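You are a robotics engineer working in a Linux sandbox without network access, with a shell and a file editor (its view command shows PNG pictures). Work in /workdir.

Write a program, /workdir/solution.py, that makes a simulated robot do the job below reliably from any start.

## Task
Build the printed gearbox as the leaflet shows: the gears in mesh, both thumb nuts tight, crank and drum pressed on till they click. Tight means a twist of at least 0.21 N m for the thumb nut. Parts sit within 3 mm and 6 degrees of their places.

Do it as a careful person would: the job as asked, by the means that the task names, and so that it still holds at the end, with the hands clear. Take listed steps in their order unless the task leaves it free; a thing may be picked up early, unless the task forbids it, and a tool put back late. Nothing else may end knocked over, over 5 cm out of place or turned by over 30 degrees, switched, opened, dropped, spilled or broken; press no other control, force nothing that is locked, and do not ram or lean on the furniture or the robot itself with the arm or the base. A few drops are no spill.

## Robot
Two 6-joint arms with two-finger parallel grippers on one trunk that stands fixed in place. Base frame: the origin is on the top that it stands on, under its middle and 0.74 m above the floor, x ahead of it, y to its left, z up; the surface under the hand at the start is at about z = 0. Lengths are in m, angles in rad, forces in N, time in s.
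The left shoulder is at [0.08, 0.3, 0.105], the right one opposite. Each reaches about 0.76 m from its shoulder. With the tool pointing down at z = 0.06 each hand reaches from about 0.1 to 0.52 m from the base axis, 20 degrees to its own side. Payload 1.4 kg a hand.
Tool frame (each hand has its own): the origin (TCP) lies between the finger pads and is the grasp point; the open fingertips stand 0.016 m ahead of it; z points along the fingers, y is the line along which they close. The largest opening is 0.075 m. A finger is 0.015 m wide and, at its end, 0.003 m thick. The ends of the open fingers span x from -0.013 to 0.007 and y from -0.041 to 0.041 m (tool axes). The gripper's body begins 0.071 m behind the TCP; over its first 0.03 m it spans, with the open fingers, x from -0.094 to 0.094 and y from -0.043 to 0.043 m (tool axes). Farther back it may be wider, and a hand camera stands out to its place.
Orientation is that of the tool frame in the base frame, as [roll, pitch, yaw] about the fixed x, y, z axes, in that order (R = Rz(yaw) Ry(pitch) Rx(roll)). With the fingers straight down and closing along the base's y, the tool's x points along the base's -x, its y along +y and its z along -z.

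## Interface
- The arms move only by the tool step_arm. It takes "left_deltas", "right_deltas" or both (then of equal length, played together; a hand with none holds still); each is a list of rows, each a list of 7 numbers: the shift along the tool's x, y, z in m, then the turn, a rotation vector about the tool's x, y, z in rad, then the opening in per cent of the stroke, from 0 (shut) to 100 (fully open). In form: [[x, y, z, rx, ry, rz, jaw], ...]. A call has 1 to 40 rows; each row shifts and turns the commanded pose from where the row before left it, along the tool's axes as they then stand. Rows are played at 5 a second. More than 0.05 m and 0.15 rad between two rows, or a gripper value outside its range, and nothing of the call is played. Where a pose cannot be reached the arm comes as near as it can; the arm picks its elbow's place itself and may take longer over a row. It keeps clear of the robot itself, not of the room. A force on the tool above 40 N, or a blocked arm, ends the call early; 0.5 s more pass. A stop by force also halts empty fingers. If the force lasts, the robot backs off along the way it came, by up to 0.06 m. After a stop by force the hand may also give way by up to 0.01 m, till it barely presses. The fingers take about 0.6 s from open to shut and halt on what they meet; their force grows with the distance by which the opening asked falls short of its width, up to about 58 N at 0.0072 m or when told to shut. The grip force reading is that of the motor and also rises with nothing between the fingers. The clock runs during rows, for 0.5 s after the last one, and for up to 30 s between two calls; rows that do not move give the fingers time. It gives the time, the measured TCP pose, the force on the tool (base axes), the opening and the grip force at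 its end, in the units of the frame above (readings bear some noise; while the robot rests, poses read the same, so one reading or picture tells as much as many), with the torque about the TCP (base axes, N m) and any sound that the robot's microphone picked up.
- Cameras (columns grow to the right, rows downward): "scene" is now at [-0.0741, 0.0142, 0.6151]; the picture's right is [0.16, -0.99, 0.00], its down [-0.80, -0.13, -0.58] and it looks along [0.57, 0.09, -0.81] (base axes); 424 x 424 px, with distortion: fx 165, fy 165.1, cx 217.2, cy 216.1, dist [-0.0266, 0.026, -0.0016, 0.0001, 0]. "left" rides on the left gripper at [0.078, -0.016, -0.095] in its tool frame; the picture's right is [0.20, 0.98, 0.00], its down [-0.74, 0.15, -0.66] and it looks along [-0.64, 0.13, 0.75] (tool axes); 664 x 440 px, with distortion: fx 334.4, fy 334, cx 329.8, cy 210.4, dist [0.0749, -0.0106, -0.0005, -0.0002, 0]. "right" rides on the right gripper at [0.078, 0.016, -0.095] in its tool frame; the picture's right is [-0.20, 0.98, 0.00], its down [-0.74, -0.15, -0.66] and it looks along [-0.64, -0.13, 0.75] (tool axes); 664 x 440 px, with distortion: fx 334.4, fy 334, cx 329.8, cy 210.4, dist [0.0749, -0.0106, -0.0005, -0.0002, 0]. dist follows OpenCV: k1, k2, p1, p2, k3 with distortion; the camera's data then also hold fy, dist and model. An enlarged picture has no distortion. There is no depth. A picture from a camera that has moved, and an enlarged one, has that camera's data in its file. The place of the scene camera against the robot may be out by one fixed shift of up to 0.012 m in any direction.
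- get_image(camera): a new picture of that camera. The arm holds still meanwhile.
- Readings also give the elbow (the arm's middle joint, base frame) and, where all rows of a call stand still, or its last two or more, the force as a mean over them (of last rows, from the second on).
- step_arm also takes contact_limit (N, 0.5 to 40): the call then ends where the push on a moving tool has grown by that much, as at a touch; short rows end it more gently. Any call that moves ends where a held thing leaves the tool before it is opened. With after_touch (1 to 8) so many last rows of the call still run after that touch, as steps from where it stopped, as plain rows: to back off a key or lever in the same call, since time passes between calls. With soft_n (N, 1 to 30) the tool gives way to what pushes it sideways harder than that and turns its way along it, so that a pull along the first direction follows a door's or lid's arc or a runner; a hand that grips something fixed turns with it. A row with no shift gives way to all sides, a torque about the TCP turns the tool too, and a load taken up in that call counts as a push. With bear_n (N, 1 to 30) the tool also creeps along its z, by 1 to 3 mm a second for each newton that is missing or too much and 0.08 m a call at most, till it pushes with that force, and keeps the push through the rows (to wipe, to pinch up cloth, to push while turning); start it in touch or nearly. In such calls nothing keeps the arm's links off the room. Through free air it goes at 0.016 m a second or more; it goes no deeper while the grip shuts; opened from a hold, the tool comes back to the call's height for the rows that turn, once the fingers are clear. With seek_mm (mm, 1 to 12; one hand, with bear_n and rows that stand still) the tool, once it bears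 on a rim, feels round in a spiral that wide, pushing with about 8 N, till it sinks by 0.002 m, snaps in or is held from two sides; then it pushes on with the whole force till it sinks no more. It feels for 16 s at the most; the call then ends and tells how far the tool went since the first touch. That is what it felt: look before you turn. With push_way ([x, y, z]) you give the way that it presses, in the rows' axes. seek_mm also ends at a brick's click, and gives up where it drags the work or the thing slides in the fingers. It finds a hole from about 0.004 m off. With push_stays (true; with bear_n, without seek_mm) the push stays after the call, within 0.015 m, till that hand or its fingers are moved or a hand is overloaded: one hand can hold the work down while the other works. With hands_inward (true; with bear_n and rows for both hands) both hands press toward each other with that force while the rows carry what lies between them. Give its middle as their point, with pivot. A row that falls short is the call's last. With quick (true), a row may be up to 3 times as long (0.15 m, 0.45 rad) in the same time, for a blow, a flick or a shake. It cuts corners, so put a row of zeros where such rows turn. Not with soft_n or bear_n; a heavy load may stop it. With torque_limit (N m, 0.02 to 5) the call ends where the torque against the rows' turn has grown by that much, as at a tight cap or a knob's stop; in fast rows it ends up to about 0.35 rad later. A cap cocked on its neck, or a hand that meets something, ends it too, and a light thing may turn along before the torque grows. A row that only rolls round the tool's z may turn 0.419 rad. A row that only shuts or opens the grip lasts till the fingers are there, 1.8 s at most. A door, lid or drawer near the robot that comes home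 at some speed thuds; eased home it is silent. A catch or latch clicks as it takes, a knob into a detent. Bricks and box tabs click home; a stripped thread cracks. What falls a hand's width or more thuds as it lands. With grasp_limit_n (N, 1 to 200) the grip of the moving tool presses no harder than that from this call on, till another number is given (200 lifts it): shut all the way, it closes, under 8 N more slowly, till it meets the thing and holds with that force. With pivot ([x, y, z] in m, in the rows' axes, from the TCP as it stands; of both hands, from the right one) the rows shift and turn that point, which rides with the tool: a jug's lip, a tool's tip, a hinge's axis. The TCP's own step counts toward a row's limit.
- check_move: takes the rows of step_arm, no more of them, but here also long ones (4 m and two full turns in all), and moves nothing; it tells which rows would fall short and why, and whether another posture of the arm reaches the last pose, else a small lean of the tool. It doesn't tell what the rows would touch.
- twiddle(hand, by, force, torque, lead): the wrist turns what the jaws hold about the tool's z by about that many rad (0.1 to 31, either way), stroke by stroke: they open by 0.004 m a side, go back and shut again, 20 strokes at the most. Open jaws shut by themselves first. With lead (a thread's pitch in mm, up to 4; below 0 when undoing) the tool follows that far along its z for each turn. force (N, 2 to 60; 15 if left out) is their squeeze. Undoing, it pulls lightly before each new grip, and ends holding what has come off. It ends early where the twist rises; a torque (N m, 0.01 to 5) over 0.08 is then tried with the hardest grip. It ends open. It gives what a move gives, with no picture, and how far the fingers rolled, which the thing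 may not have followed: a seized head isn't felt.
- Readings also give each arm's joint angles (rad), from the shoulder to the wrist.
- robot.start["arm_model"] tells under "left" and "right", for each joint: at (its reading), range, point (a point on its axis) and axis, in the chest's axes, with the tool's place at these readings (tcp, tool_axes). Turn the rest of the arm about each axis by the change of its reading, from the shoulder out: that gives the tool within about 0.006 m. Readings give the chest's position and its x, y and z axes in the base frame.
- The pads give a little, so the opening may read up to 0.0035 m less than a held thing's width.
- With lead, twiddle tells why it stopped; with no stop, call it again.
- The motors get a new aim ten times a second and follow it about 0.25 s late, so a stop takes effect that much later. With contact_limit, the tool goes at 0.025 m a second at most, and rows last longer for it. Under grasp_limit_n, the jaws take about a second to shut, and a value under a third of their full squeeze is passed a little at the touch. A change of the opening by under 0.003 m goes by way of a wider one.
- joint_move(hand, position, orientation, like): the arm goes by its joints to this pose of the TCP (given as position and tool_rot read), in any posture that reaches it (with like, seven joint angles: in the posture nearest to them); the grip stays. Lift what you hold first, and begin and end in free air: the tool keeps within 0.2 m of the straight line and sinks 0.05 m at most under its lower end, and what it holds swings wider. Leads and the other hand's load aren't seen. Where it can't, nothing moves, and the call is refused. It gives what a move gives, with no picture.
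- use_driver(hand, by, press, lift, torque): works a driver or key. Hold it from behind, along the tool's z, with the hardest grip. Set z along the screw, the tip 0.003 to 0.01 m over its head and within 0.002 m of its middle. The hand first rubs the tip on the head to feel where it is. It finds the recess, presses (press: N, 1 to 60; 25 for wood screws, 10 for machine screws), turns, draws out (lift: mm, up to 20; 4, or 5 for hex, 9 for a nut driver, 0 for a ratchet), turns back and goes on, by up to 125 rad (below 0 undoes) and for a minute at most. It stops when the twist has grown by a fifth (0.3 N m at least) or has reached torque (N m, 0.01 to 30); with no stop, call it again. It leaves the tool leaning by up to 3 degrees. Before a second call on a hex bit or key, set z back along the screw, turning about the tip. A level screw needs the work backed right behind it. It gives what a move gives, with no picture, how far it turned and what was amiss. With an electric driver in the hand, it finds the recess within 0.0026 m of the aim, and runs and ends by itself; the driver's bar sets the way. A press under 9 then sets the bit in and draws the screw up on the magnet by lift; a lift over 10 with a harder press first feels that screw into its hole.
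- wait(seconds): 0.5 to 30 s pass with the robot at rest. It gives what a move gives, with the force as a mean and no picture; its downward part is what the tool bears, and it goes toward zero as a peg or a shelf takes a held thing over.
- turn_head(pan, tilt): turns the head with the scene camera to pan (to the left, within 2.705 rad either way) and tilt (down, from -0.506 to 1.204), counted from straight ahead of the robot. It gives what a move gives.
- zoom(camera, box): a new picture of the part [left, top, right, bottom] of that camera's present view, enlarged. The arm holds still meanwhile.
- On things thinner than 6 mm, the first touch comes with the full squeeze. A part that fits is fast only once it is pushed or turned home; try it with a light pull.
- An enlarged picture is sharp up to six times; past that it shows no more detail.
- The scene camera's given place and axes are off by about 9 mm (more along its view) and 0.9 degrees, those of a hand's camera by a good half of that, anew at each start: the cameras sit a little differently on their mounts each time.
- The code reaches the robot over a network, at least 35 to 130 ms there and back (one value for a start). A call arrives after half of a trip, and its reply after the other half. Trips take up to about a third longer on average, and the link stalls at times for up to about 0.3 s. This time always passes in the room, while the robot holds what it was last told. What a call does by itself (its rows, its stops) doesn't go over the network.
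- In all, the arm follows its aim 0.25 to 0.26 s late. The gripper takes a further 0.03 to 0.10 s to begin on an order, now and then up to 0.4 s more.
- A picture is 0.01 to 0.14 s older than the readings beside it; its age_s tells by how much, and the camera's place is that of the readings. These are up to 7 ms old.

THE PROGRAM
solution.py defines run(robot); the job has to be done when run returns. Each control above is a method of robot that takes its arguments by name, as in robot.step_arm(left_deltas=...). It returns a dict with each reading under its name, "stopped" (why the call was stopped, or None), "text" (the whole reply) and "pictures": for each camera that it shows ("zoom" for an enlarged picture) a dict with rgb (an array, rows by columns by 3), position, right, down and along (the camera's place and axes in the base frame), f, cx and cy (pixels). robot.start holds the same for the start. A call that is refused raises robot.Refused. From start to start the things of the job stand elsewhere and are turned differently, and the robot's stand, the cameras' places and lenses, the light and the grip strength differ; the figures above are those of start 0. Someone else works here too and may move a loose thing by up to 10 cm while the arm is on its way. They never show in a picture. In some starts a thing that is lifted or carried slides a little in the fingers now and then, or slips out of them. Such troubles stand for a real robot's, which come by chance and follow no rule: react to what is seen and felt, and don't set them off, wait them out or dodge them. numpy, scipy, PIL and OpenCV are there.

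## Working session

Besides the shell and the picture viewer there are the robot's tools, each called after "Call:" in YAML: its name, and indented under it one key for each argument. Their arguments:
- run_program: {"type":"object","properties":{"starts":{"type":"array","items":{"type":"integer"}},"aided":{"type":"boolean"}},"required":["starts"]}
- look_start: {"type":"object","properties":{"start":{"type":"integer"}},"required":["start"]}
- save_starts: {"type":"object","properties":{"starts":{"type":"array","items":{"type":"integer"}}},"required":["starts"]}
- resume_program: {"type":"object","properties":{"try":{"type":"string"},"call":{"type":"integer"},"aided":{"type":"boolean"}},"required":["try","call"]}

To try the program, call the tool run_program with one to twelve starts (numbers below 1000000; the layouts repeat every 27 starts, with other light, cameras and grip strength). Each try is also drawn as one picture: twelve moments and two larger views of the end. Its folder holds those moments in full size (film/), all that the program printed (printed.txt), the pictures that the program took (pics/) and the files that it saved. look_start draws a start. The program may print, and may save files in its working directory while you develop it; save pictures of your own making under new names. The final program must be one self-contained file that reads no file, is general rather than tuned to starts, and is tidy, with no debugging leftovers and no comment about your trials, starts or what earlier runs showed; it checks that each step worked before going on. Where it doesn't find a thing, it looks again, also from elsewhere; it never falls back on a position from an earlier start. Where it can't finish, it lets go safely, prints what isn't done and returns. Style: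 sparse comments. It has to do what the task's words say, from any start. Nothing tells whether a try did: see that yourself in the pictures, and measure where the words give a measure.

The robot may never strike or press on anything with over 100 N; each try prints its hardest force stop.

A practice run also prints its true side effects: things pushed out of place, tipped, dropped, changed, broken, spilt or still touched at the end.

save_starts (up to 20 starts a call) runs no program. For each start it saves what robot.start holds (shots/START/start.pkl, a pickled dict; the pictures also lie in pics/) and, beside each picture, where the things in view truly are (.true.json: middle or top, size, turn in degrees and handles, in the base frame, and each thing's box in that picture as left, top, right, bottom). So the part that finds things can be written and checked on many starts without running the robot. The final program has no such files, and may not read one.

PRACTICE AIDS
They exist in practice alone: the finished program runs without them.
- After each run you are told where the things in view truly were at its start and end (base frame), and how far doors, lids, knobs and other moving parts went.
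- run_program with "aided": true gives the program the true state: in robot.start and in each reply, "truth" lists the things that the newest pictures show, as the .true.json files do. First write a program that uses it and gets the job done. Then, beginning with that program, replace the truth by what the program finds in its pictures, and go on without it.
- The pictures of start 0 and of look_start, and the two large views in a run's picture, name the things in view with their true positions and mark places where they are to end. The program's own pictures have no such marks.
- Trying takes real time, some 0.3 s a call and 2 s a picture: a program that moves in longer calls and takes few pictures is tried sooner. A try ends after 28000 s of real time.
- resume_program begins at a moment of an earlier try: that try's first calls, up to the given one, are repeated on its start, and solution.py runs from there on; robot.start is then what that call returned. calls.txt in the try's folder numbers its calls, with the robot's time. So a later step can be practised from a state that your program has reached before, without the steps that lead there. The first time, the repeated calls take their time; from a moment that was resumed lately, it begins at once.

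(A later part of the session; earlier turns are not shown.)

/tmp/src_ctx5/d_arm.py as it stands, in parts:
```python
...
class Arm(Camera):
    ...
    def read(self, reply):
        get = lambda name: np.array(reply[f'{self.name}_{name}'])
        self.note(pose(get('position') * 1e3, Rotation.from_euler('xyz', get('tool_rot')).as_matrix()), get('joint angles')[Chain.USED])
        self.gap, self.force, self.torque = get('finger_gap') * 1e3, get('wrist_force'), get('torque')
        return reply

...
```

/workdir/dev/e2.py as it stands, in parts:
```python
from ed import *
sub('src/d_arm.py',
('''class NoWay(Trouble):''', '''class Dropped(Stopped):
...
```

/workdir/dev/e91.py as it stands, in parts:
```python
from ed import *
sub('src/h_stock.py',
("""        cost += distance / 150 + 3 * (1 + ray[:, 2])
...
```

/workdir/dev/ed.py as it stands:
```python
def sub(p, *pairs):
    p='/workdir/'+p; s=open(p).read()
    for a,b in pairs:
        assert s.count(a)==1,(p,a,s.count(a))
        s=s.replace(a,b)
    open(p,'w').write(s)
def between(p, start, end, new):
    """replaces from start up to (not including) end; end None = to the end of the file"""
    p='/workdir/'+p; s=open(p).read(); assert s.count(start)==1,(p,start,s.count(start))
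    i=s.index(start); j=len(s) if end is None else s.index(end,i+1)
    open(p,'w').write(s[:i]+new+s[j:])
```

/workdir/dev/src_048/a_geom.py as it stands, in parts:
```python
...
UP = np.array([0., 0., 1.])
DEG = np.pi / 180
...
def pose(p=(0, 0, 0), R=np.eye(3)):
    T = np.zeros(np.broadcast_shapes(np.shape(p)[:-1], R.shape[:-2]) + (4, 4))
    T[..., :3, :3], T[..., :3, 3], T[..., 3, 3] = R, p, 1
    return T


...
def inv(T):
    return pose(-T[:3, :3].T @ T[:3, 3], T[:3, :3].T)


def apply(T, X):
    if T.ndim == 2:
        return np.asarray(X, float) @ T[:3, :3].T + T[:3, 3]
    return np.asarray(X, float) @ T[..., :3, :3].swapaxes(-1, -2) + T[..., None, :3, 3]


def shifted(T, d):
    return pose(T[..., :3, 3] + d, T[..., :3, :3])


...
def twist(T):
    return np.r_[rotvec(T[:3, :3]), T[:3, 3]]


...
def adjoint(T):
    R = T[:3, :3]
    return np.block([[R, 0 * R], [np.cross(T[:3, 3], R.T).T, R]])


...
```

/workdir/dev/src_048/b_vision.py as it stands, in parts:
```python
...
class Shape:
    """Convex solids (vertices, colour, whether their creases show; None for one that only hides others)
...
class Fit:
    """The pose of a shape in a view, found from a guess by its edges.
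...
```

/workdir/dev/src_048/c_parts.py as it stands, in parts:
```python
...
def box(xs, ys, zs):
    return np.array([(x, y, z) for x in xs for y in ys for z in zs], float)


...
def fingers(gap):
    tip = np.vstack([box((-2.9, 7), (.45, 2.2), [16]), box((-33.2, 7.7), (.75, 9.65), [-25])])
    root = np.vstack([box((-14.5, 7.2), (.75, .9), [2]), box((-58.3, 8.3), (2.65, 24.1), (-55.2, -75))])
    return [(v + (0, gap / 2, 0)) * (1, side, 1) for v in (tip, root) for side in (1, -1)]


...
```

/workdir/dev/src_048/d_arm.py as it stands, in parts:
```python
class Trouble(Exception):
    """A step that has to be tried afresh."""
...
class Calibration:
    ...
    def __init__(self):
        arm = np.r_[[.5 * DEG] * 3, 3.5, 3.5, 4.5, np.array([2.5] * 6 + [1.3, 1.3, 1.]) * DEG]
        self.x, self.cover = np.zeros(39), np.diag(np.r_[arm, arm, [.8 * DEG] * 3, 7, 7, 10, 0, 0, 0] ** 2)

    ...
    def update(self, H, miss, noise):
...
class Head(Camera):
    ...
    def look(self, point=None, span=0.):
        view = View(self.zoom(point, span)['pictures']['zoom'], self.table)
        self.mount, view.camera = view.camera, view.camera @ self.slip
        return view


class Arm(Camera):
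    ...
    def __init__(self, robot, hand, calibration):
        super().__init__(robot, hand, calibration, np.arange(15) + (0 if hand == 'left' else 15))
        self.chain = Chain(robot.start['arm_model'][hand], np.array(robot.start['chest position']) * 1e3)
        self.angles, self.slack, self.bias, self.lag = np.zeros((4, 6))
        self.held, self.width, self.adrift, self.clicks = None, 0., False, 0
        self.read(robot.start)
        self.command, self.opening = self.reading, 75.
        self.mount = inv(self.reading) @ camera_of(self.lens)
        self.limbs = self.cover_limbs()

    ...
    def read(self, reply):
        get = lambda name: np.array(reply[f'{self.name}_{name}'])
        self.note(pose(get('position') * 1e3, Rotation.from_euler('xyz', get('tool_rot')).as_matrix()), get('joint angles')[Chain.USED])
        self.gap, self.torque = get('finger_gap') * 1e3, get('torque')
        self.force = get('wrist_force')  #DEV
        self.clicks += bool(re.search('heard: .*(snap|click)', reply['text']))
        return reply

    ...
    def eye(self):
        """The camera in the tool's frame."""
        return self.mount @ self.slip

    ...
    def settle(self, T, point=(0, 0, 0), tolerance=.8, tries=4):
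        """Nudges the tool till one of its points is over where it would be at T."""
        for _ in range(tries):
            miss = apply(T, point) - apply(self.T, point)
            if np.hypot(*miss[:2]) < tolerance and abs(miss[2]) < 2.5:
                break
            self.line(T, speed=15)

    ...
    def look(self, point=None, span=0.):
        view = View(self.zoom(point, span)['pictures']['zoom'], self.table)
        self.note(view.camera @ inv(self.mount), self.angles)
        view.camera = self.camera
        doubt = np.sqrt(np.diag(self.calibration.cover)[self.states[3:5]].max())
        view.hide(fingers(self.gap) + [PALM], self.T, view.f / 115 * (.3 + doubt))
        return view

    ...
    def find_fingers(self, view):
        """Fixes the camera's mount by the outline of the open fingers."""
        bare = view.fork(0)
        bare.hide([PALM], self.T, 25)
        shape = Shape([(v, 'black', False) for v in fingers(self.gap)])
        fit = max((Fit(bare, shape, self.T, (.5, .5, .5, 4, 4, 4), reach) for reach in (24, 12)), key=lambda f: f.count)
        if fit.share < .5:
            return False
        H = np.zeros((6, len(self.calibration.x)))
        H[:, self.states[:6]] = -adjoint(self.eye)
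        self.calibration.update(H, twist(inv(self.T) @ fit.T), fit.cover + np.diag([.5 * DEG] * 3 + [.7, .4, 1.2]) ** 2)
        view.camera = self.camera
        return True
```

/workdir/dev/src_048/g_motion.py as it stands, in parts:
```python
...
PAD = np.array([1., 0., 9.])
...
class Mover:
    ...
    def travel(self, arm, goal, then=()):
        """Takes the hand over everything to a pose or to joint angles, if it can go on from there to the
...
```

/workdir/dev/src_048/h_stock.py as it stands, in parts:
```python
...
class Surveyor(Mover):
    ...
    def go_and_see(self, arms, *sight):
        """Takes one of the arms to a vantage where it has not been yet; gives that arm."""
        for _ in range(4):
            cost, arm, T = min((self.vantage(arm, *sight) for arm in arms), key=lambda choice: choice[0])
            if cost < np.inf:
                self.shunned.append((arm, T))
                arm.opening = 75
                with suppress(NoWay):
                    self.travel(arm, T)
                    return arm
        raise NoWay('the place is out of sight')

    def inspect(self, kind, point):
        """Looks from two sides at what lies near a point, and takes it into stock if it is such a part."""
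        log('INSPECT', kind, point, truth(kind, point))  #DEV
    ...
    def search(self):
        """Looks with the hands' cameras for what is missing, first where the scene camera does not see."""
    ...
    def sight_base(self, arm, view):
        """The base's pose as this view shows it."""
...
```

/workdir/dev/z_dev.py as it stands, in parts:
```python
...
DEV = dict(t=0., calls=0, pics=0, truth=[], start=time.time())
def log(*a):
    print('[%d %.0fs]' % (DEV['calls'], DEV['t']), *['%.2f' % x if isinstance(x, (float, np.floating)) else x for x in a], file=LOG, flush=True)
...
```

```bash
cd /workdir; cat src/b_vision.py | sed -n 1,331p
```

```text
# The log chroma (R/G, B/G) of each material against that of the table.
HUES = {'grey': (-.11, .21), 'yellow': (.09, -.5), 'orange': (.45, -.46), 'green': (-.58, -.23), 'blue': (-.52, .73)}
COLOURS = ['table', 'white', 'black', *HUES]


def ramp(x, low, high):
    return np.clip((x - low) / (high - low), 0, 1)


def sample(image, P):
    P = P.astype(np.float32)
    return cv2.remap(image, P[..., 0], P[..., 1], cv2.INTER_LINEAR, borderMode=cv2.BORDER_REPLICATE)


def camera_of(picture):
    axes = np.array([picture['right'], picture['down'], picture['along']]).T
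    return pose(np.array(picture['position']) * 1e3, Rotation.from_matrix(axes).as_matrix())


def log_colours(rgb):
    logs = np.log(cv2.GaussianBlur(rgb.astype(np.float32), (0, 0), 1) + 4)
    return logs[..., [0, 2]] - logs[..., 1:2], logs.mean(2)


def table_chroma(picture):
    """The colour that the table has for this camera."""
    X = apply(inv(camera_of(picture)), box(np.arange(120, 480, 5), np.arange(-380, 400, 5), [0]))
    P = X[:, :2] / np.maximum(X[:, 2:], 5) * picture['f'] + (picture['cx'], picture['cy'])
    chroma = sample(log_colours(picture['rgb'])[0], P[None, ((P > 0) & (P < picture['rgb'].shape[1::-1])).all(1)])[0]
    greyness = chroma @ HUES['grey']
    mode = np.median(chroma[greyness < np.median(greyness)], 0)
    for width in (.1, .06, .04):
        near = np.linalg.norm(chroma - mode, axis=1) < width
        mode = chroma[near].mean(0) if near.any() else mode
    return mode


class View:
    """An undistorted picture, the pose of its camera, and the pixels that are of no use."""

    def __init__(self, picture, table):
        self.rgb, self.f, self.centre = picture['rgb'], picture['f'], np.array([picture['cx'], picture['cy']])
        self.camera, self.size = camera_of(picture), np.array(self.rgb.shape[1::-1])
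        self.sharp = cv2.GaussianBlur(self.rgb.astype(np.float32), (0, 0), .6)
        chroma, level = log_colours(self.rgb)
        few = chroma[::5, ::5].reshape(-1, 2)
        for _ in range(2):
            near = np.linalg.norm(few - table, axis=1) < .05
            table = few[near].mean(0) if near.mean() > .08 else table
        self.chroma, self.maps = chroma - table, {}
        self.table = table  #DEV
        weight = self.colour('table')
        mean = float((weight * level).sum() / weight.sum()) if weight.mean() > .02 else 4.5
        for blur in (14, 4):
            small = [cv2.GaussianBlur(cv2.resize(a, None, fx=.125, fy=.125, interpolation=cv2.INTER_AREA), (0, 0), blur)
                     for a in (weight * level, weight)]
            self.level = level - cv2.resize((small[0] + .02 * mean) / (small[1] + .02), tuple(map(int, self.size)))
            weight = weight * (self.level > -.45)
        self.blind = np.zeros(self.rgb.shape[:2], np.uint8)

    def colour(self, name):
        """How well each pixel matches a material, from 0 to 1."""
        if name not in self.maps:
            grey = np.float32(HUES['grey'])
            if name == 'table':
                p = ramp(np.linalg.norm(self.chroma, axis=2), .16, .09)
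            elif name == 'white':
                p = ramp(self.chroma @ unit(grey), .05, .12) * ramp(np.linalg.norm(self.chroma - grey, axis=2), .3, .22)
                p = p * ramp(self.level, -.9, -.6)
            elif name == 'black':
                p = ramp(np.linalg.norm(self.chroma - grey * .7, axis=2), .45, .3)
                p = p * ramp(self.level - .2 * (1 - self.colour('table')), -.45, -.75)
            else:
                hue = np.float32(HUES[name])
                along = self.chroma @ unit(hue)
                across = np.abs(self.chroma @ unit(hue[::-1] * np.float32([1, -1])))
                size = np.linalg.norm(hue)
                p = ramp(along, .3 * size, .65 * size) * ramp(across - .3 * along, .12, .04)
                if name == 'grey':
                    p = p * ramp(along, .6, .45)
            self.maps[name] = p.astype(np.float32)
        return self.maps[name]

    def edges(self, width):
        """For eight directions, how surely an edge lies across it within so many pixels."""
        if width not in self.maps:
            smooth = cv2.GaussianBlur(self.sharp, (0, 0), .5 + width / 5)
            gx, gy = (cv2.Sobel(smooth, cv2.CV_32F, *order) for order in ((1, 0), (0, 1)))
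            slopes = [np.linalg.norm(gx * np.cos(a) + gy * np.sin(a), axis=2) for a in np.arange(8, dtype=np.float32) * np.pi / 8]
            gain = (1 + width / 3) / (smooth.mean(2) + 20)
            self.maps[width] = [cv2.dilate(np.tanh(np.maximum(slopes[k] - 1.5 * slopes[k - 4], 0) * gain), np.ones((width, width))) for k in range(8)]
        return self.maps[width]

    def project(self, X):
        return X[..., :2] / np.maximum(X[..., 2:], 5) * self.f + self.centre

    def pixel(self, X):
        return self.project(apply(inv(self.camera), X))

    def scale(self, X):
        """Pixels to the mm at a point."""
        return self.f / max(apply(inv(self.camera), X)[2], 50)

    def ground(self, P, z=0.):
        """Where the rays through the pixels P meet the height z."""
        rays = np.concatenate([(P - self.centre) / self.f, np.ones_like(P[..., :1])], -1) @ self.camera[:3, :3].T
        return self.camera[:3, 3] + rays * (z - self.camera[2, 3]) / np.minimum(rays[..., 2:], -1e-3)

    def paint(self, mask, hulls, T, value=1):
        M = inv(self.camera) @ T
        for vertices in hulls:
            X = apply(M, vertices)
            if X[:, 2].max() > 20:
                P = np.round(np.clip(self.project(X), -2e4, 2e4) * 16).astype(np.int32)
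                cv2.fillConvexPoly(mask, cv2.convexHull(P), value, shift=4)
        return mask

    def hide(self, hulls, T, margin):
        """Marks what stands in the way as blind, with a margin in pixels."""
        mask = self.paint(np.zeros_like(self.blind), hulls, T)
        self.blind |= cv2.distanceTransform(1 - mask, cv2.DIST_L2, 3) <= margin

    def fork(self, blind=1):
        view = copy(self)
        view.blind = blind * self.blind
        return view

    def hide_balls(self, centres, radii):
        for X, r in zip(apply(inv(self.camera), centres), radii):
            if X[2] > r:
                cv2.circle(self.blind, np.round(self.project(X)).astype(int).tolist(), int(r * self.f * np.linalg.norm(X) / X[2] ** 2), 1, -1)

    def usable(self, P, border=3):
        inside = ((P > border) & (P < self.size - 1 - border)).all(-1)
        x, y = np.moveaxis(np.clip(np.round(P), 0, self.size - 1).astype(int), -1, 0)
        return inside & (self.blind[y, x] == 0)


class Shape:
    """Convex solids (vertices, colour, whether their creases show; None for one that only hides others)
    and flat outlines (points, colour within)."""

    def __init__(self, solids, outlines=()):
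        self.solids, self.outlines = list(solids), list(outlines)
        self.hulls = [np.array(s[0], float) for s in self.solids]
        self.colours = np.array([COLOURS.index(s[1]) if s[1] else -1 for s in self.solids])
        edges, planes = [], []
        for vertices, colour, (_, _, creases) in zip(self.hulls, self.colours, self.solids):
            hull = ConvexHull(vertices)
            planes.append(hull.equations[np.unique(hull.equations.round(3), axis=0, return_index=True)[1]])
            i, k = np.nonzero(hull.neighbors > np.arange(len(hull.neighbors))[:, None])
            n1, n2 = hull.equations[i, :3], hull.equations[hull.neighbors[i, k], :3]
            a, b = vertices[hull.simplices[i, (k + 1) % 3]], vertices[hull.simplices[i, (k + 2) % 3]]
            bend = (n1 * n2).sum(1)
            rows = np.c_[a, b, n1, n2, bool(creases) & (bend < .5), np.full(len(a), colour), np.zeros(len(a))]
            edges.append(rows[(bend < .99999) & (creases is not None)])
        for points, colour in self.outlines:
            a = np.array(points, float)
            b = np.roll(a, -1, 0)
            out = unit(np.cross(b - a, UP))
            edges.append(np.c_[a, b, np.where(a[:, 2:] > 0, UP, -UP), out, np.zeros(len(a)), np.full(len(a), COLOURS.index(colour) if colour else -1), np.ones(len(a))])
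        self.edges = np.vstack(edges)
        self.planes, self.first = np.vstack(planes).astype(np.float32), np.cumsum([0] + [len(p) for p in planes[:-1]])
        self.vertices = np.vstack(self.hulls)
        self.middle = (self.vertices.min(0) + self.vertices.max(0)) / 2
        self.radius = np.linalg.norm(self.vertices - self.middle, axis=1).max()
        ways = np.array([(np.cos(a), np.sin(a), z) for a in np.arange(12) * np.pi / 6 for z in (-2, 2)])
        self.outermost = self.vertices[np.unique((self.vertices @ ways.T).argmax(0))]

    def crossing(self, X, eye, shrink):
        """Where each ray from the eye (0) through X (1) enters each solid; infinite for a miss."""
        start = (self.planes[:, :3] @ eye + self.planes[:, 3] + shrink).astype(np.float32)
        slope = (X - eye).astype(np.float32) @ self.planes[:, :3].T
        t = -start / np.where(np.abs(slope) < 1e-9, 1e-9, slope)
        enter = np.maximum.reduceat(np.where(slope < 0, t, -np.inf), self.first, axis=1)
        leave = np.minimum.reduceat(np.where(slope < 0, np.inf, t), self.first, axis=1)
        return np.where(enter < leave, enter, np.inf)

    def marks(self, view, T, spacing):
        """Points on the visible edges, their outward normals across the line of sight, and the colour
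        within wherever the edge parts it from another one (else -1)."""
        M = inv(view.camera) @ T
        eye, e = inv(M)[:3, 3], self.edges
        front = [((eye - e[:, :3]) * e[:, k:k + 3]).sum(1) > 0 for k in (6, 9)]
        rim = np.where(e[:, 14] > 0, front[0], front[0] != front[1])
        keep = rim | (front[0] & front[1] & (e[:, 12] > 0))
        e, rim = e[keep], rim[keep]
        ends = [apply(M, e[:, k:k + 3]) for k in (0, 3)]
        depth = np.maximum(np.maximum(ends[0][:, 2], ends[1][:, 2]), 60)
        length = np.linalg.norm(np.cross(e[:, 3:6] - e[:, :3], unit(e[:, :3] - eye)), axis=1) * view.f / depth
        run = np.r_[0, np.cumsum(length)]
        at = np.interp(np.arange(spacing / 2, run[-1], spacing), run, np.arange(len(run)))
        i = at.astype(int)
        e, rim = e[i], rim[i]
        X = e[:, :3] + (e[:, 3:6] - e[:, :3]) * (at - i)[:, None]
        keep = view.usable(view.project(apply(M, X))) & (apply(M, X)[:, 2] > 30)
        e, rim, X = e[keep], rim[keep], X[keep]
        N = unit(np.cross(e[:, 3:6] - e[:, :3], X - eye))
        N *= np.where((N * (e[:, 9:12] + e[:, 6:9] * (1 - e[:, 14:]))).sum(1) < 0, -1, 1)[:, None]
        keep = self.crossing(X + .1 * N, eye, .08).min(1, initial=np.inf) > 1
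        e, rim, X, N = e[keep], rim[keep], X[keep], N[keep]
        behind = self.crossing(X + .7 * N, eye, 0)
        same = np.isfinite(behind).any(1) & (self.colours[behind.argmin(1)] == e[:, 13])
        return X, N, np.where(rim & (~same | (e[:, 14] > 0)), e[:, 13], -1).astype(int)


def find_edges(view, P, n, colour, reach, by_colour):
    """Looks along the normals n from the pixels P for the best edge; gives its offset and its weight."""
    step = max(.5, reach / 16)
    lag = 2 if by_colour else 1
    pad = 6
    k = step * np.arange(-np.ceil(reach / step) - pad, np.ceil(reach / step) + pad + 1)
    Q = P[:, None] + n[:, None] * k[:, None]
    side = n[:, None, ::-1] * [1, -1] * 1.5
    strip = (sample(view.sharp, Q) + sample(view.sharp, Q + side) + sample(view.sharp, Q - side)) / 3
    ahead = lambda a, d: a[:, pad + d:a.shape[1] - pad + d]
    change = ahead(strip, lag) - ahead(strip, -lag)
    grey = change.mean(2, keepdims=True)
    strength = np.sqrt(grey[..., 0] ** 2 + 1.5 * ((change - grey) ** 2).sum(2))
    light = (ahead(strip, 4) + ahead(strip, -4)).mean(2) / 2 + 20
    score = np.tanh(strength / light / .25)
    for c in set(colour) - {-1}:
        p = sample(view.colour(COLOURS[c]), Q[colour == c])
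        drop = np.clip((ahead(p, -6) + ahead(p, -3) - ahead(p, 3) - ahead(p, 6)) / 2, 0, 1)
        score[colour == c] = drop * (.3 + score[colour == c]) if by_colour else (.25 + drop) * score[colour == c] * 1.5
    if by_colour:
        score[colour < 0] = 0
    k = k[pad:-pad]
    rank = score * (1 + 1e-3 * strength) * np.exp(-.5 * (k / (.8 * reach)) ** 2) * ahead(view.usable(Q), 0)
    if not by_colour:
        rank[:, 1:-1] *= (strength[:, 1:-1] >= strength[:, :-2]) & (strength[:, 1:-1] >= strength[:, 2:])
    j, i = 1 + rank[:, 1:-1].argmax(1), np.arange(len(P))
    a, b, c = (strength[i, j + d] for d in (-1, 0, 1))
    offset = k[j] + step * np.clip(.5 * (a - c) / np.minimum(a - 2 * b + c, -1e-6), -.5, .5)
    return offset, np.minimum(2 * score[i, j], 1) * (rank[i, j] > 0)


class Fit:
    """The pose of a shape in a view, found from a guess by its edges.

    The guess is trusted to sigma: turns about the shape's x, y, z (degrees), then shifts along them.
    reach is how far off, in pixels, the guess may lie."""

    def __init__(self, view, shape, guess, sigma, reach, start=None, spacing=5):
        self.T, self.cover = guess if start is None else start, np.eye(6) * 1e6
        self.share = self.count = self.merit = self.support = 0.
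        prior = np.diag(1 / (np.array(sigma) * np.repeat([DEG, 1], 3)) ** 2)
        reaches = [r for r in reach * .62 ** np.arange(12) if r > 3.5] + [3.5, 3, 2.5]
        made = np.inf
        for reach in reaches:
            if reach < made * .45 or reach == 3:
                X, N, colour = shape.marks(view, self.T, spacing * (2 if reach > 8 else 1))
                made = reach
            if len(X) < 12:
                self.share = 0.
                return
            M = inv(view.camera) @ self.T
            P = view.project(apply(M, X))
            n = unit(view.project(apply(M, X + .1 * N)) - P)
            offset, weight = find_edges(view, P, n, colour, reach, reach > 8 and colour.max() >= 0)
            Q = P + n * offset[:, None]
            for scale in np.array([.6, .35, .2, .2]) * reach:
                M = inv(view.camera) @ self.T
                Y = apply(M, X)
                miss = ((Q - view.project(Y)) * n).sum(1)
                push = (np.c_[n, -(n * Y[:, :2]).sum(1) / Y[:, 2]] * view.f / Y[:, 2:]) @ M[:3, :3]
                J = np.c_[np.cross(X, push), push]
                w = weight / (1 + (miss / scale) ** 2) ** 2 / scale ** 2 * min(.5, 40 / len(X))
                H = J.T @ (J * w[:, None]) + prior
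                d = np.linalg.solve(H, J.T @ (w * miss) + prior @ twist(inv(self.T) @ guess))
                self.T = self.T @ untwist(d)
        good = weight * (np.abs(miss) < 1.2)
        outer = colour >= 0 if (colour >= 0).sum() > 10 else colour < 99
        self.share, self.count, self.merit, self.cover = good[outer].mean(), good.sum(), (good - .35).sum(), np.linalg.inv(H)
        borne, offered = (J.T @ (J * w[:, None]) for w in (good, np.ones(len(J))))
        self.support = eigh(borne + 20 * prior, offered + 40 * prior, eigvals_only=True)[0]
        self.X, self.miss, self.weight, self.colour, self.Q, self.n, self.M = X, miss, weight, colour, Q, n, inv(view.camera) @ self.T  #DEV


def match(view, shape, T, colour, radius):
    """Slides the silhouette at T over the picture by up to radius pixels; gives the scores and their pixels."""
    P = view.pixel(apply(T, shape.vertices))
    span = np.ptp(P, axis=0)
    zoom = min(1., 36 / span.min(), 160 / span.max())
    rim = int(np.clip(.16 * span.min() * zoom, 2, 6))
    corner, play = P.min(0) - (rim + 1) / zoom, int(radius * zoom) + 1
    size = (span * zoom + 2 * rim + 4).astype(int)

    def stencil(hulls):
        mask = np.zeros(size[::-1], np.uint8)
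        for hull in hulls:
            points = np.round((view.pixel(apply(T, hull)) - corner) * zoom * 16).astype(np.int32)
            cv2.fillConvexPoly(mask, cv2.convexHull(points), 1, shift=4)
        return mask

    def contrast(image, inner, outer):
        warp = lambda a: cv2.warpAffine(a, np.c_[np.eye(2) * zoom, play - corner * zoom], tuple(map(int, size + 2 * play)))
        seen = warp(1 - view.blind.astype(np.float32))
        image = warp(cv2.blur(image, (int(1 / zoom) | 1,) * 2)) * seen
        mean = lambda a, mask: cv2.matchTemplate(a, (mask / max(mask.sum(), 1)).astype(np.float32), cv2.TM_CCORR)
        return np.subtract(*[mean(image, mask) / np.maximum(mean(seen, mask), .6) for mask in (inner, outer)])

    mask = stencil(shape.hulls)
    around = cv2.dilate(mask, cv2.getStructuringElement(cv2.MORPH_ELLIPSE, (2 * rim + 1,) * 2)) - mask
    scores = contrast(view.colour(colour), mask > stencil([bore for bore, _ in shape.outlines[:1]]), around)
    if colour == 'white' and T[2, 2] > .9:
        # A white tube hardly stands out from the table, but its bore does from its top.
        bore = shape.outlines[0][0]
        face, hole = stencil([bore * (1.5, 1.5, 1)]) - stencil([bore]), stencil([bore * (.7, .7, 1)])
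        scores = np.sqrt(np.clip(scores, 0, 1) * np.clip(contrast(view.level, face, hole) / .55, 0, 1))
    shift = (np.stack(np.meshgrid(*[np.arange(2 * play + 1)] * 2), -1) - play) / zoom
    return scores, view.pixel(apply(T, shape.middle)) + shift


def match_edges(view, shape, T, colour, radius):
    """As match, for a thing that has the colour of what lies behind it."""
    scale, play = view.scale(T[:3, 3]), int(radius) + 1
    X, N, _ = shape.marks(view.fork(0), T, 1.5 * scale)
    P = view.pixel(apply(T, X))
    n = view.pixel(apply(T, X + .1 * N)) - P
    maps = view.edges(int(2 * scale) | 1)
    window = lambda image, p: cv2.getRectSubPix(image, (2 * play + 1,) * 2, tuple(map(float, p)), patchType=cv2.CV_32F)
    found, seen, clear = *np.zeros((2, 2 * play + 1, 2 * play + 1)), np.pad(1 - view.blind[1:-1, 1:-1], 1)
    for p, k in zip(P, np.round(np.arctan2(n[:, 1], n[:, 0]) * 8 / np.pi).astype(int) % 8):
        usable = window(clear, p)
        found, seen = found + usable * window(maps[k], p), seen + usable
    middle = view.pixel(apply(T, shape.middle))
    scores = found / np.maximum(seen, max(.8 * len(P), 60)) * window(cv2.blur(view.colour(colour), (int(8 * scale) | 1,) * 2), middle)
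    return scores, middle + np.stack(np.meshgrid(*[np.arange(-play, play + 1)] * 2), -1)
```

```bash
cd /workdir/dev; cat > /tmp/e1.py <<'E'
from ed import *
sub('src/d_arm.py',
("arm = np.r_[[.5 * DEG] * 3, 3.5, 3.5, 4.5,", "arm = np.r_[[.5 * DEG] * 3, 4, 4, 8,"),
("self.held, self.width, self.adrift, self.clicks = None, 0., False, 0", "self.held, self.width, self.adrift, self.clicks, self.fingers_found = None, 0., False, 0, False"),
("""        self.gap, self.torque = get('finger_gap') * 1e3, get('torque')
        self.force = get('wrist_force')  #DEV
""", """        self.gap, self.force, self.torque = get('finger_gap') * 1e3, get('wrist_force'), get('torque')
"""))
between('src/d_arm.py', "        shape = Shape([(v, 'black', False) for v in fingers(self.gap)])", None,
'''        shape, sigma, count = Shape([(v, 'black', False) for v in fingers(self.gap)]), (.5, .5, .5, 6, 6, 8), lambda fit: fit.count
        fit = max((Fit(bare, shape, self.T, sigma, 24, self.T @ pose(shift)) for shift in box((-7, 0, 7), (-4, 4), (-6, 4, 14))), key=count)
        for _ in range(2):
            fit = max([fit, *(Fit(bare, shape, self.T, sigma, 8, fit.T @ pose(shift)) for shift in 2 * np.vstack([np.eye(4, 3), -np.eye(3)]))], key=count)
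        if fit.share < .55:
            raise Trouble('the fingers are not to be seen')
        H = np.zeros((6, len(self.calibration.x)))
        H[:, self.states[:6]] = -adjoint(self.eye)
        self.calibration.update(H, twist(inv(self.T) @ fit.T), fit.cover + np.diag([.5 * DEG] * 3 + [.7, .4, 1.2]) ** 2)
        log('  fingers', self.name, fit.share, apply(inv(self.T) @ fit.T, PAD) - PAD)  #DEV
        view.camera, self.fingers_found = self.camera, True
''')
sub('src/h_stock.py', ("""            self.travel(arm, T)
            view = arm.look()
            if height > 150:
                arm.find_fingers(view)
            return self.sight_base(arm, view)
""", """            self.travel(arm, T)
            return self.sight_base(arm, arm.look())
"""))
E
cp /tmp/e1.py e1.py; grep -n "\.look(" ../src/*.py | grep -v "#DEV" | cut -c1-170; ls ../runs | tail -30; sed -n 1,30p ../runs/048_start141/log.txt | cut -c1-220
```

```text
../src/h_stock.py:27:        views = [self.head.look()] + [self.head.look((*tile, 0), 215) for tile in TILES]
../src/h_stock.py:180:            view = arm.look(point, SHAPES[kind].radius + 45)
../src/h_stock.py:190:            views.append(self.sifted(arm.look(point, SHAPES[kind].radius + 20), kind))
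../src/h_stock.py:200:        view = self.go_and_see(self.arms, point, (290, 330), []).look()
../src/h_stock.py:234:                view = arm.look()
../src/h_stock.py:254:            view = arm.look()
../src/h_stock.py:285:                sights = distinct(others + find_parts(arm.look(), [kind], self.beside_base))[len(others):]
../src/h_stock.py:289:            view = arm.look(middle_of(kind, guess), SHAPES[kind].radius + 28)
../src/i_job.py:183:        view = arm.look(middle_of(part.kind, arm.T @ part.T), SHAPES[part.kind].radius + 12)
../src/j_build.py:34:            base = self.sight_base(arm, arm.look())
../src/j_build.py:140:        view = arm.look(middle_of(part.kind, T), SHAPES[part.kind].radius + 22)
../src/j_build.py:157:                base = self.sight_base(arm, arm.look()) if roll is None else self.overlook(arm, 115, part.T[0, 3], roll)
../src/j_build.py:182:            arc = self.sight_base(arm, arm.look()) @ inv(self.base) @ arc
045_start126
045_start127
045_start128
045_start129
045_start130
045_start131
045_start132
045_start133
045_start134
045_start135
046_start13
046_start16
046_start17
046_start22
046_start3
046_start5
047_start13
047_start40
048_start125
048_start136
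048_start137
048_start138
048_start139
048_start140
048_start141
048_start142
048_start143
048_start144
048_start145
048_start146
[12 7s] base from afar (407.2 66.0 0.0 yaw 44.7 lean 0.0) no truth
[13 7s]   travel right stops 2 lack 0.00
[15 14s]   base right sigma [ 4.1  6.8  5.8 40.2 44.8 42.7] share 0.86 support 0.42 n 171 miss [  1.9  -0.4  -2.5 -15.6  -1.5  -7.2]
[16 14s]   travel right stops 2 lack 0.00
[18 18s]   base right sigma [1.1 1.1 0.7 5.6 5.9 3.9] share 0.52 support 0.49 n 229 miss [ 0.5 -0.2  0.  -1.3  4.1 -0. ]
[19 18s]   travel right stops 2 lack 0.00
[21 23s]   base right sigma [1.2 1.2 0.6 5.6 5.6 3.7] share 0.79 support 0.49 n 246 miss [-0.4 -0.3  0.2  3.4  1.3 -0.8]
[22 23s]   travel right stops 2 lack 0.00
[24 28s]   travel left stops 2 lack 0.00
[26 32s]   base left sigma [ 6.7  4.3  5.7 38.  39.6 37.6] share 0.74 support 0.71 n 313 miss [ -2.    2.8  -0.4 -11.8  -4.    8.6]
[27 32s]   travel left stops 2 lack 0.00
[29 36s]   base left sigma [1.2 1.2 0.7 4.  4.2 4.8] share 0.63 support 0.55 n 243 miss [-0.1 -0.1 -0.1 -3.1 -0.8  0.2]
[30 36s]   travel left stops 2 lack 0.00
[32 42s]   base left sigma [1.  0.9 0.6 3.  3.3 3.6] share 0.63 support 0.61 n 298 miss [ 0.3  0.1 -0.   2.1  1.7 -1.1]
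[32 42s]   stock winding drum 0.94 (417.0 378.7 0.0 yaw -1.1 lean 0.0) no truth
[32 42s]   stock short spacer 0.88 (430.0 -140.1 0.0 yaw -0.4 lean 0.0) no truth
[32 42s]   stock input pinion 0.86 (370.8 293.9 0.0 yaw -7.0 lean 0.0) no truth
[32 42s]   stock thumb nut 0.85 (378.5 -175.0 0.0 yaw -8.0 lean 0.0) no truth
[32 42s]   stock short spacer 0.84 (199.5 -245.7 0.0 yaw 0.1 lean 0.0) no truth
[32 42s]   stock thumb nut 0.84 (289.9 -207.0 0.0 yaw -20.1 lean 0.0) no truth
[32 42s]   stock double gear 0.84 (450.7 237.6 0.0 yaw -7.5 lean 0.0) no truth
[32 42s]   stock output gear 0.84 (247.3 377.8 0.0 yaw -11.8 lean 0.0) no truth
[32 42s]   stock long spacer 0.83 (160.8 -185.9 0.0 yaw 1.5 lean 0.0) no truth
[32 42s]   stock cover 0.80 (163.4 51.9 0.0 yaw 123.3 lean 0.0) no truth
[32 42s]   stock pillar 0.79 (483.1 -144.7 0.0 yaw -0.1 lean 0.0) no truth
[32 42s]   stock crank 0.78 (291.1 -129.6 0.0 yaw 173.9 lean 0.0) no truth
[32 42s]   stock pillar 0.77 (549.0 -105.7 0.0 yaw -0.2 lean 0.0) no truth
[32 42s]   stock pillar 0.76 (301.0 -270.2 0.0 yaw -0.6 lean 0.0) no truth
[32 42s]   stock double gear 0.75 (220.8 253.1 0.0 yaw -6.8 lean 0.0) no truth
[32 42s]   stock pillar 0.67 (216.4 -174.6 0.0 yaw 0.0 lean 0.0) no truth
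```

```bash
cd /workdir/dev; python3 - <<'E'
s=open('e1.py').read()
s=s.replace("""            raise Trouble('the fingers are not to be seen')
""","""            return
""")
s+='''
sub('src/d_arm.py', ("""        view.camera = self.camera
        doubt =""", """        view.camera = self.camera
        if point is None and not (self.fingers_found or self.held):
            self.find_fingers(view)
        doubt ="""))
'''
open('e1.py','w').write(s)
E
python3 e1.py; cd ..; grep -n "TROUBLE" -B6 runs/048_start141/log.txt | cut -c1-200 | sed -n 1,60p; grep -n "force" runs/048_start141/calls.txt | head
```

```text
49-[58 83s]   travel right stops 2 lack 0.00
50-[60 87s]   sight short spacer score 0.92 share 0.97 moved [ 2.1 -2.5  0.1] (201.6 -248.2 0.1 yaw -1.0 lean 1.6) no truth
51-[62 89s]   sight short spacer score 0.93 share 0.95 moved [ 0.2 -0.3 -0.3] (201.2 -248.4 -0.5 yaw -0.3 lean 1.1) no truth
52-[67 95s]   grasp miss [ 3.  -0.7 -2.2]
53-[68 96s]    < step_arm {} stopped in row 1 (right hand): the force on the tool passed its limit at 40 N (the readings are from after the stop); the commanded pose is now the measured one 
54-[68 96s]   gap 22.00 of 16
55:[70 100s] TROUBLE Trouble('the fingers missed the short spacer') 
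56-[70 100s] STEP short spacer C right cost 3.17 tilt -10.00 (16, 2, 0.0) (201.3 -248.4 -0.3 yaw -0.4 lean 0.0)  
57-[72 101s]   travel right stops 2 lack 0.00
58-[74 104s]   sight short spacer score 0.92 share 0.98 moved [ 0.2 -4.1  0.3] (201.5 -252.5 0.0 yaw 2.8 lean 0.9) no truth
59-[76 106s]   sight short spacer score 0.91 share 1.00 moved [ 0.1 -0.2 -0.4] (201.5 -252.5 -0.5 yaw 0.7 lean 0.7) no truth
60-[80 111s]    < step_arm {} stopped in row 3 (right hand): the force on the tool passed its limit at 41 N (the readings are from after the stop); the commanded pose is now the measured one 
61:[80 111s] TROUBLE Stopped('stopped in row 3 (right hand): the force on the tool passed its limit at 41 N (the readings are from after the stop); the commanded pose is now the measured one') 
--
63-[82 112s]   travel right stops 2 lack 0.00
64-[84 120s]   sight short spacer score 0.95 share 0.94 moved [ 2.5 -0.2 -1.5] (432.5 -140.3 -1.5 yaw -1.8 lean 1.1) no truth
65-[86 121s]   sight short spacer score 0.93 share 0.98 moved [-0.9  0.1  0.2] (431.2 -140.4 -1.0 yaw 0.3 lean 0.5) no truth
66-[91 128s]   grasp miss [ 0.1  0.5 -1.7]
67-[92 129s]    < step_arm {} stopped in row 1 (right hand): the force on the tool passed its limit at 40 N (the readings are from after the stop); the commanded pose is now the measured one 
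68-[92 129s]   gap 21.60 of 16
69:[94 131s] TROUBLE Trouble('the fingers missed the short spacer') 
--
71-[96 132s]   travel right stops 2 lack 0.00
72-[98 141s]   sight short spacer score 0.93 share 0.97 moved [-2.  -1.6 -0.1] (199.6 -254.1 -0.5 yaw -5.9 lean 0.6) no truth
73-[99 141s]   travel right stops 2 lack 0.00
74-[101 142s]   sight short spacer score 0.94 share 1.00 moved [2.  0.1 0.3] (201.6 -254.0 -0.1 yaw -7.0 lean 0.2) no truth
75-[103 144s]   sight short spacer score 0.93 share 1.00 moved [-0.1  1.4 -0.2] (201.4 -252.7 -0.3 yaw -7.0 lean 0.7) no truth
76-[107 149s]    < step_arm {} stopped in row 3 (right hand): the force on the tool passed its limit at 47 N (the readings are from after the stop); the commanded pose is now the measured one 
77:[107 149s] TROUBLE Stopped('stopped in row 3 (right hand): the force on the tool passed its limit at 47 N (the readings are from after the stop); the commanded pose is now the measured one') 
--
79-[109 150s]   travel right stops 3 lack 0.00
80-[111 158s]   sight short spacer score 0.93 share 0.99 moved [-0.   2.3  1.2] (201.4 -250.5 0.9 yaw -7.1 lean 0.8) no truth
81-[113 160s]   sight short spacer score 0.94 share 0.99 moved [-0.3 -0.2  0.6] (200.8 -250.7 1.3 yaw -7.9 lean 0.5) no truth
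82-[115 162s]   grasp miss [ 0.5  0.2 -2. ]
83-[116 163s]    < step_arm {} stopped in row 1 (right hand): the force on the tool passed its limit at 40 N (the readings are from after the stop); the commanded pose is now the measured one 
84-[116 163s]   gap 24.60 of 16
85:[118 167s] TROUBLE Trouble('the fingers missed the short spacer') 
--
160-[243 321s]   travel right stops 2 lack 0.00
161-[245 323s]   sight short spacer score 0.93 share 1.00 moved [1.1 0.  0.5] (202.3 -253.1 1.6 yaw -2.3 lean 0.6) no truth
162-[247 324s]   sight short spacer score 0.94 share 1.00 moved [-0.3  0.1  0.1] (201.6 -253.0 1.3 yaw -3.9 lean 0.2) no truth
163-[252 331s]   grasp miss [ 2.9 -1.6 -1.8]
164-[253 332s]    < step_arm {} stopped in row 1 (right hand): the force on the tool passed its limit at 40 N (the readings are from after the stop); the commanded pose is now the measured one 
165-[253 332s]   gap 20.60 of 16
166:[255 336s] TROUBLE Trouble('the fingers missed the short spacer') 
--
168-[257 337s]   travel right stops 3 lack 0.00
169-[259 344s]   sight short spacer score 0.95 share 1.00 moved [-2.5 -0.8 -0.2] (198.8 -253.9 0.8 yaw -4.8 lean 0.1) no truth
170-[261 345s]   sight short spacer score 0.94 share 1.00 moved [-0.1  0.4  0.2] (198.7 -253.5 0.9 yaw -1.5 lean 0.1) no truth
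171-[266 352s]   grasp miss [ 0.8  3.7 -0.3]
172-[267 352s]    < step_arm {} stopped in row 1 (right hand): the force on the tool passed its limit at 40 N (the readings are from after the stop); the commanded pose is now the measured one 
173-[267 352s]   gap 28.90 of 16
174:[269 355s] TROUBLE Trouble('the fingers missed the short spacer') 
--
206-[326 428s]   travel left stops 2 lack 0.00
207-[328 435s]   base left sigma [0.5 0.4 0.5 2.  2.  1.5] share 0.84 support 0.52 n 165 miss [-0.  -0.1  0.1  0.5 -0.5  0.2]
208-[329 435s]   seated output gear share 0.19 n 43 off [-0.  -0.   7.8 -0.2 -0.1  7.2] yawsd 0.39 no truth
209-[330 435s]   travel left stops 2 lack 0.00
210-[332 440s]   base left sigma [0.5 0.4 0.5 1.8 1.8 1.5] share 0.54 support 0.55 n 232 miss [ 0.2 -0.1 -0.1  1.8  1.5 -0.4]
211-[333 440s]   seated output gear share 0.26 n 46 off [ 0.1 -0.1  4.5 -0.2 -0.2 -0.9] yawsd 0.26 no truth
```

```bash
cd /workdir; cat dev/z_dev.py; python3 - <<'E'
import re,glob,numpy as np
F=[]
for f in glob.glob('/workdir/runs/04[148]_*/log.txt'):
    for l in open(f):
        m=re.search(r'lower (\S+) height (\S+) \[(.*?)\] F \[(.*?)\]',l)
        if m: F.append((float(m[1]),float(m[2])-float(m[1]),float(m[4].split()[2])))
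F=np.array(F)
for lo,hi in ((-9,-1),(-1,0),(0,.7),(.7,1.5),(1.5,2.5),(2.5,4),(4,7),(7,20)):
    s=F[(F[:,1]>lo)&(F[:,1]<=hi)&(F[:,0]>3),2]; print(lo,hi,len(s),np.percentile(s,[1,10,50,90,99,100]).round(1) if len(s) else '')
E
```

```text
import time, pickle, os, sys, traceback
np.set_printoptions(precision=1, suppress=True, linewidth=220)
LOG = open('log.txt', 'w')
DEV = dict(t=0., calls=0, pics=0, truth=[], start=time.time())
def log(*a):
    print('[%d %.0fs]' % (DEV['calls'], DEV['t']), *['%.2f' % x if isinstance(x, (float, np.floating)) else x for x in a], file=LOG, flush=True)
def wrap(a, period=2 * np.pi):
    return (a + period / 2) % period - period / 2
def keep(name, obj):
    os.makedirs('keep', exist_ok=True)
    pickle.dump(obj, open('keep/%03d_%s.pkl' % (DEV['calls'], name), 'wb'))
def pz(T):
    return '(%.1f %.1f %.1f yaw %.1f lean %.1f)' % (*T[:3, 3], yaw_of(T) / DEG, lean_of(T) / DEG)
def show(view, fits, scale=1, crop=None, gamma=.7):
    im = cv2.resize((255*(view.rgb/255.)**gamma).astype(np.uint8), None, fx=scale, fy=scale, interpolation=cv2.INTER_CUBIC)
    b = cv2.resize(view.blind, im.shape[1::-1]) > 0; im[b] = im[b] * .7 + np.array([50, 0, 0])
    for f in fits:
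        if not hasattr(f, 'X'): continue
        P = view.project(apply(f.M, f.X)) if hasattr(f, 'M') else view.pixel(apply(f.T, f.X))
        for p, m, w, c in zip(P, f.miss, f.weight, f.colour):
            col = (255, 0, 0) if abs(m) > 1.2 or w < .2 else (0, 255, 255) if c >= 0 else (255, 255, 0)
            x, y = np.round((p + .5) * scale - .5).astype(int); im[max(y,0):max(y + 2, 0), max(x,0):max(x + 2, 0)] = col
    return im
def snap(name, view, *fits):
    os.makedirs('snap', exist_ok=True)
    cv2.imwrite('snap/%03d_%s.jpg' % (DEV['calls'], name.replace(' ', '_')), show(view, [f for f in fits if f is not None])[..., ::-1], [1, 90])
class Spy:
    def __init__(s, robot):
        s.robot, s.start, s.Refused = robot, robot.start, robot.Refused
        DEV['truth'] = robot.start.get('truth', [])
    def __getattr__(s, name):
        def call(**kw):
            r = getattr(s.robot, name)(**kw)
            DEV['calls'] += 1; DEV['t'] = r.get('t', DEV['t']); DEV['reply'] = r
            if r.get('truth'): DEV['truth'] = r['truth']
            if r.get('pictures'):
                os.makedirs('raw', exist_ok=True)
                p = dict(list(r['pictures'].values())[0]); p['rgb'] = cv2.imencode('.png', p['rgb'])[1]
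                pickle.dump({**r, 'pictures': p}, open('raw/%03d.pkl' % DEV['calls'], 'wb'))
            extra = [l for l in r['text'].split('\n') if l and not l.startswith(('stopped in', 't:', 'left_', 'right_', 'chest', 'head', 'left joints allow', 'right joints allow', 'stops so far'))]
            if name not in ('zoom', 'check_move') and (extra or r.get('stopped')):
                log('   <', name, {k: v for k, v in kw.items() if 'deltas' not in k}, r.get('stopped'), ' / '.join(extra)[:600])
            return r
        return call
def truth(kind, near=None):
    name = {'base': 'gearbox base', 'cover': 'gearbox cover'}.get(kind, kind)
    c = [t for t in DEV['truth'] if t['name'] == name]
    if not c: return 'no truth'
    t = min(c, key=lambda t: 0 if near is None else np.linalg.norm(np.array(t['centre']) * 1e3 - near))
    d = np.array(t['centre']) * 1e3
    return 'truth %s%s yaw %s tilt %s' % (d, '' if near is None else ' err %s' % (near - d), t.get('yaw'), t.get('tilt'))

class JobPickler(pickle.Pickler):
    def persistent_id(s, o):
        if isinstance(o, Spy): return 'spy'
        if isinstance(o, type) and globals().get(o.__name__) is o and o.__module__ == __name__: return o.__name__
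def keep_job(job, name='job'):
    os.makedirs('keep', exist_ok=True)
    for c in [job.head, *job.arms]:
        c.lens = {k: (np.broadcast_to(np.uint8(0), v.shape) if k == 'rgb' else v) for k, v in c.lens.items()}
    JobPickler(open('keep/%03d_%s.pkl' % (DEV['calls'], name), 'wb')).dump(job)
def load_job(spy, run, call, name='job'):
    import glob
    class U(pickle.Unpickler):
        def persistent_load(s, k): return spy if k == 'spy' else globals()[k]
    DEV['calls'] = call
    return U(open(glob.glob('/workdir/runs/%s/keep/%03d_%s.pkl' % (run, call, name))[0], 'rb')).load()
-9 -1 175 [-1.3 -0.4  0.8  1.7  2.4  2.9]
-1 0 507 [-0.9  0.2  1.1  1.8  2.5  2.8]
0 0.7 241 [-0.8  0.3  1.2  2.   2.8  5.1]
0.7 1.5 128 [-0.7  0.   1.2  2.   2.4  4.5]
1.5 2.5 46 [-0.1  0.2  1.2  1.8  3.2  3.5]
2.5 4 23 [-1.5 -0.1  1.1  3.3 10.3 11.3]
4 7 91 [ 0.8  8.4 15.9 20.9 23.7 24.7]
7 20 77 [ 3.6  8.6 13.3 20.3 22.3 22.6]
```

```bash
cd /workdir/dev; cat > e2.py <<'E'
from ed import *
sub('src/d_arm.py', ('''        """Nudges the tool till one of its points is over where it would be at T."""
        for _ in range(tries):
            miss = apply(T, point) - apply(self.T, point)
            if np.hypot(*miss[:2]) < tolerance and abs(miss[2]) < 2.5:
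                break
''', '''        """Nudges the tool till one of its points is over where it would be at T, and it bears on nothing."""
        for _ in range(tries):
            miss = apply(T, point) - apply(self.T, point)
            if self.force[2] > 12:
                log('  BEARS', self.force, miss)  #DEV
                T = shifted(T, UP * (1 + max(-miss[2], 0)))
            elif np.hypot(*miss[:2]) < tolerance and abs(miss[2]) < 2.5:
                break
'''))
E
python3 e2.py; cd ..; grep -n "slipped" -A60 runs/048_start137/log.txt | grep -v travel | cut -c1-260 | sed -n 1,70p
```

```text
40:[47 69s] TROUBLE Dropped('the long spacer slipped out of the fingers') 
43-[62 74s] INSPECT long spacer [431.4 -28.4  15. ] no truth
45-[65 89s]   patches [(0.4, array([-40.2,  30.8,   0. ])), (1.6, array([ 25.4, -59.7,   0. ]))]
47-[69 94s]   patches [(1.3, array([43. , 51.1,  0. ]))]
48-[70 94s]   any long spacer 0.03 [0.13, 0.21] (411.2 39.2 53.4 yaw -151.9 lean 46.0) rivals [(-0.1, 57), (-0.14, 30), (-0.07, 30), (-0.09, 29), (-0.07, 58), (0.03, 45), (-0.07, 73), (-0.04, 17), (-0.13, 44), (-0.02, 16), (-0.08, 44), (-0.03, 49)] no truth
49-[70 94s] INSPECT long spacer [289.8  -7.5  15. ] no truth
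51-[73 101s]   patches []
52-[73 101s] INSPECT long spacer [ 291.  -307.7   15. ] no truth
54-[76 106s]   patches []
55-[76 106s] INSPECT long spacer [277.4  86.6  15. ] no truth
58-[81 115s]   patches [(1.7, array([-6.1, 29.1,  0. ]))]
60-[85 121s]   patches []
61-[85 121s] search for ['long spacer']
64-[90 132s] INSPECT long spacer [ 328.  -174.1   15. ] no truth
66-[93 135s]   patches [(1.6, array([82.9,  2.7,  0. ]))]
68-[97 142s]   patches []
69-[97 142s] search for ['long spacer']
71-[100 149s] INSPECT long spacer [422.6  43.6  15. ] no truth
74-[105 159s]   patches [(1.5, array([ 41.7, -14.9,   0. ])), (0.6, array([-39.6,   9.7,   0. ])), (1.6, array([ 44.3, -51.4,   0. ]))]
76-[109 166s]   patches [(0.9, array([61.2,  5.6, -0. ]))]
77-[110 166s]   any long spacer 0.04 [0.02, 0.14] (407.1 48.1 61.4 yaw -172.7 lean 59.4) rivals [(0.01, 30), (0.04, 30), (0.04, 59), (0.02, 46), (-0.03, 59), (-0.0, 51), (-0.02, 29), (0.03, 49), (0.01, 43), (0.01, 47), (-0.03, 32), (-0.04, 15)] no truth
78-[110 166s] INSPECT long spacer [286.4  19.   15. ] no truth
80-[113 170s]   patches []
81-[113 170s] INSPECT long spacer [457.9  59.4  15. ] no truth
83-[116 174s]   patches [(0.3, array([-67.7, -12. ,   0. ])), (1.7, array([-11.6,  52.2,   0. ]))]
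85-[120 180s]   patches [(1.1, array([33.9, 25.9,  0. ])), (1.2, array([ 42.5, -68.2,  -0. ]))]
86-[121 180s]   any long spacer 0.10 [0.24, 0.03] (422.4 70.2 48.1 yaw -173.3 lean 68.9) rivals [(-0.08, 74), (0.03, 45), (-0.03, 87), (-0.07, 94), (-0.04, 90), (-0.09, 89), (-0.02, 75), (-0.05, 91), (0.01, 70), (-0.03, 44), (0.1, 68), (-0.02, 89)] no truth
87-[121 180s] INSPECT long spacer [427.7 -24.6  15. ] no truth
89-[124 186s]   patches [(1.1, array([-41.9,  58.5,   0. ])), (0.4, array([-36.5,  18.6,   0. ])), (1.5, array([ 29.6, -72.8,  -0. ]))]
91-[128 195s]   patches [(1.4, array([ 55.3, -39.6,   0. ]))]
92-[129 195s]   any long spacer 0.02 [0.21, 0.06] (396.5 -29.3 48.7 yaw -51.5 lean 24.3) rivals [(-0.01, 19), (-0.05, 42), (0.02, 24), (-0.11, 44), (-0.09, 74), (-0.1, 88), (-0.06, 29), (-0.13, 43), (-0.0, 56), (-0.12, 29), (-0.08, 1), (-0.12, 44)] no truth
93-[129 195s] search for ['long spacer']
95-[132 200s] INSPECT long spacer [282.3  42.9  15. ] no truth
97-[135 204s]   patches []
98-[135 204s] INSPECT long spacer [426.9   6.3  15. ] no truth
100-[138 213s]   patches [(0.1, array([-35. ,  -2.5,   0. ])), (0.6, array([37. , 56.4,  0. ]))]
```

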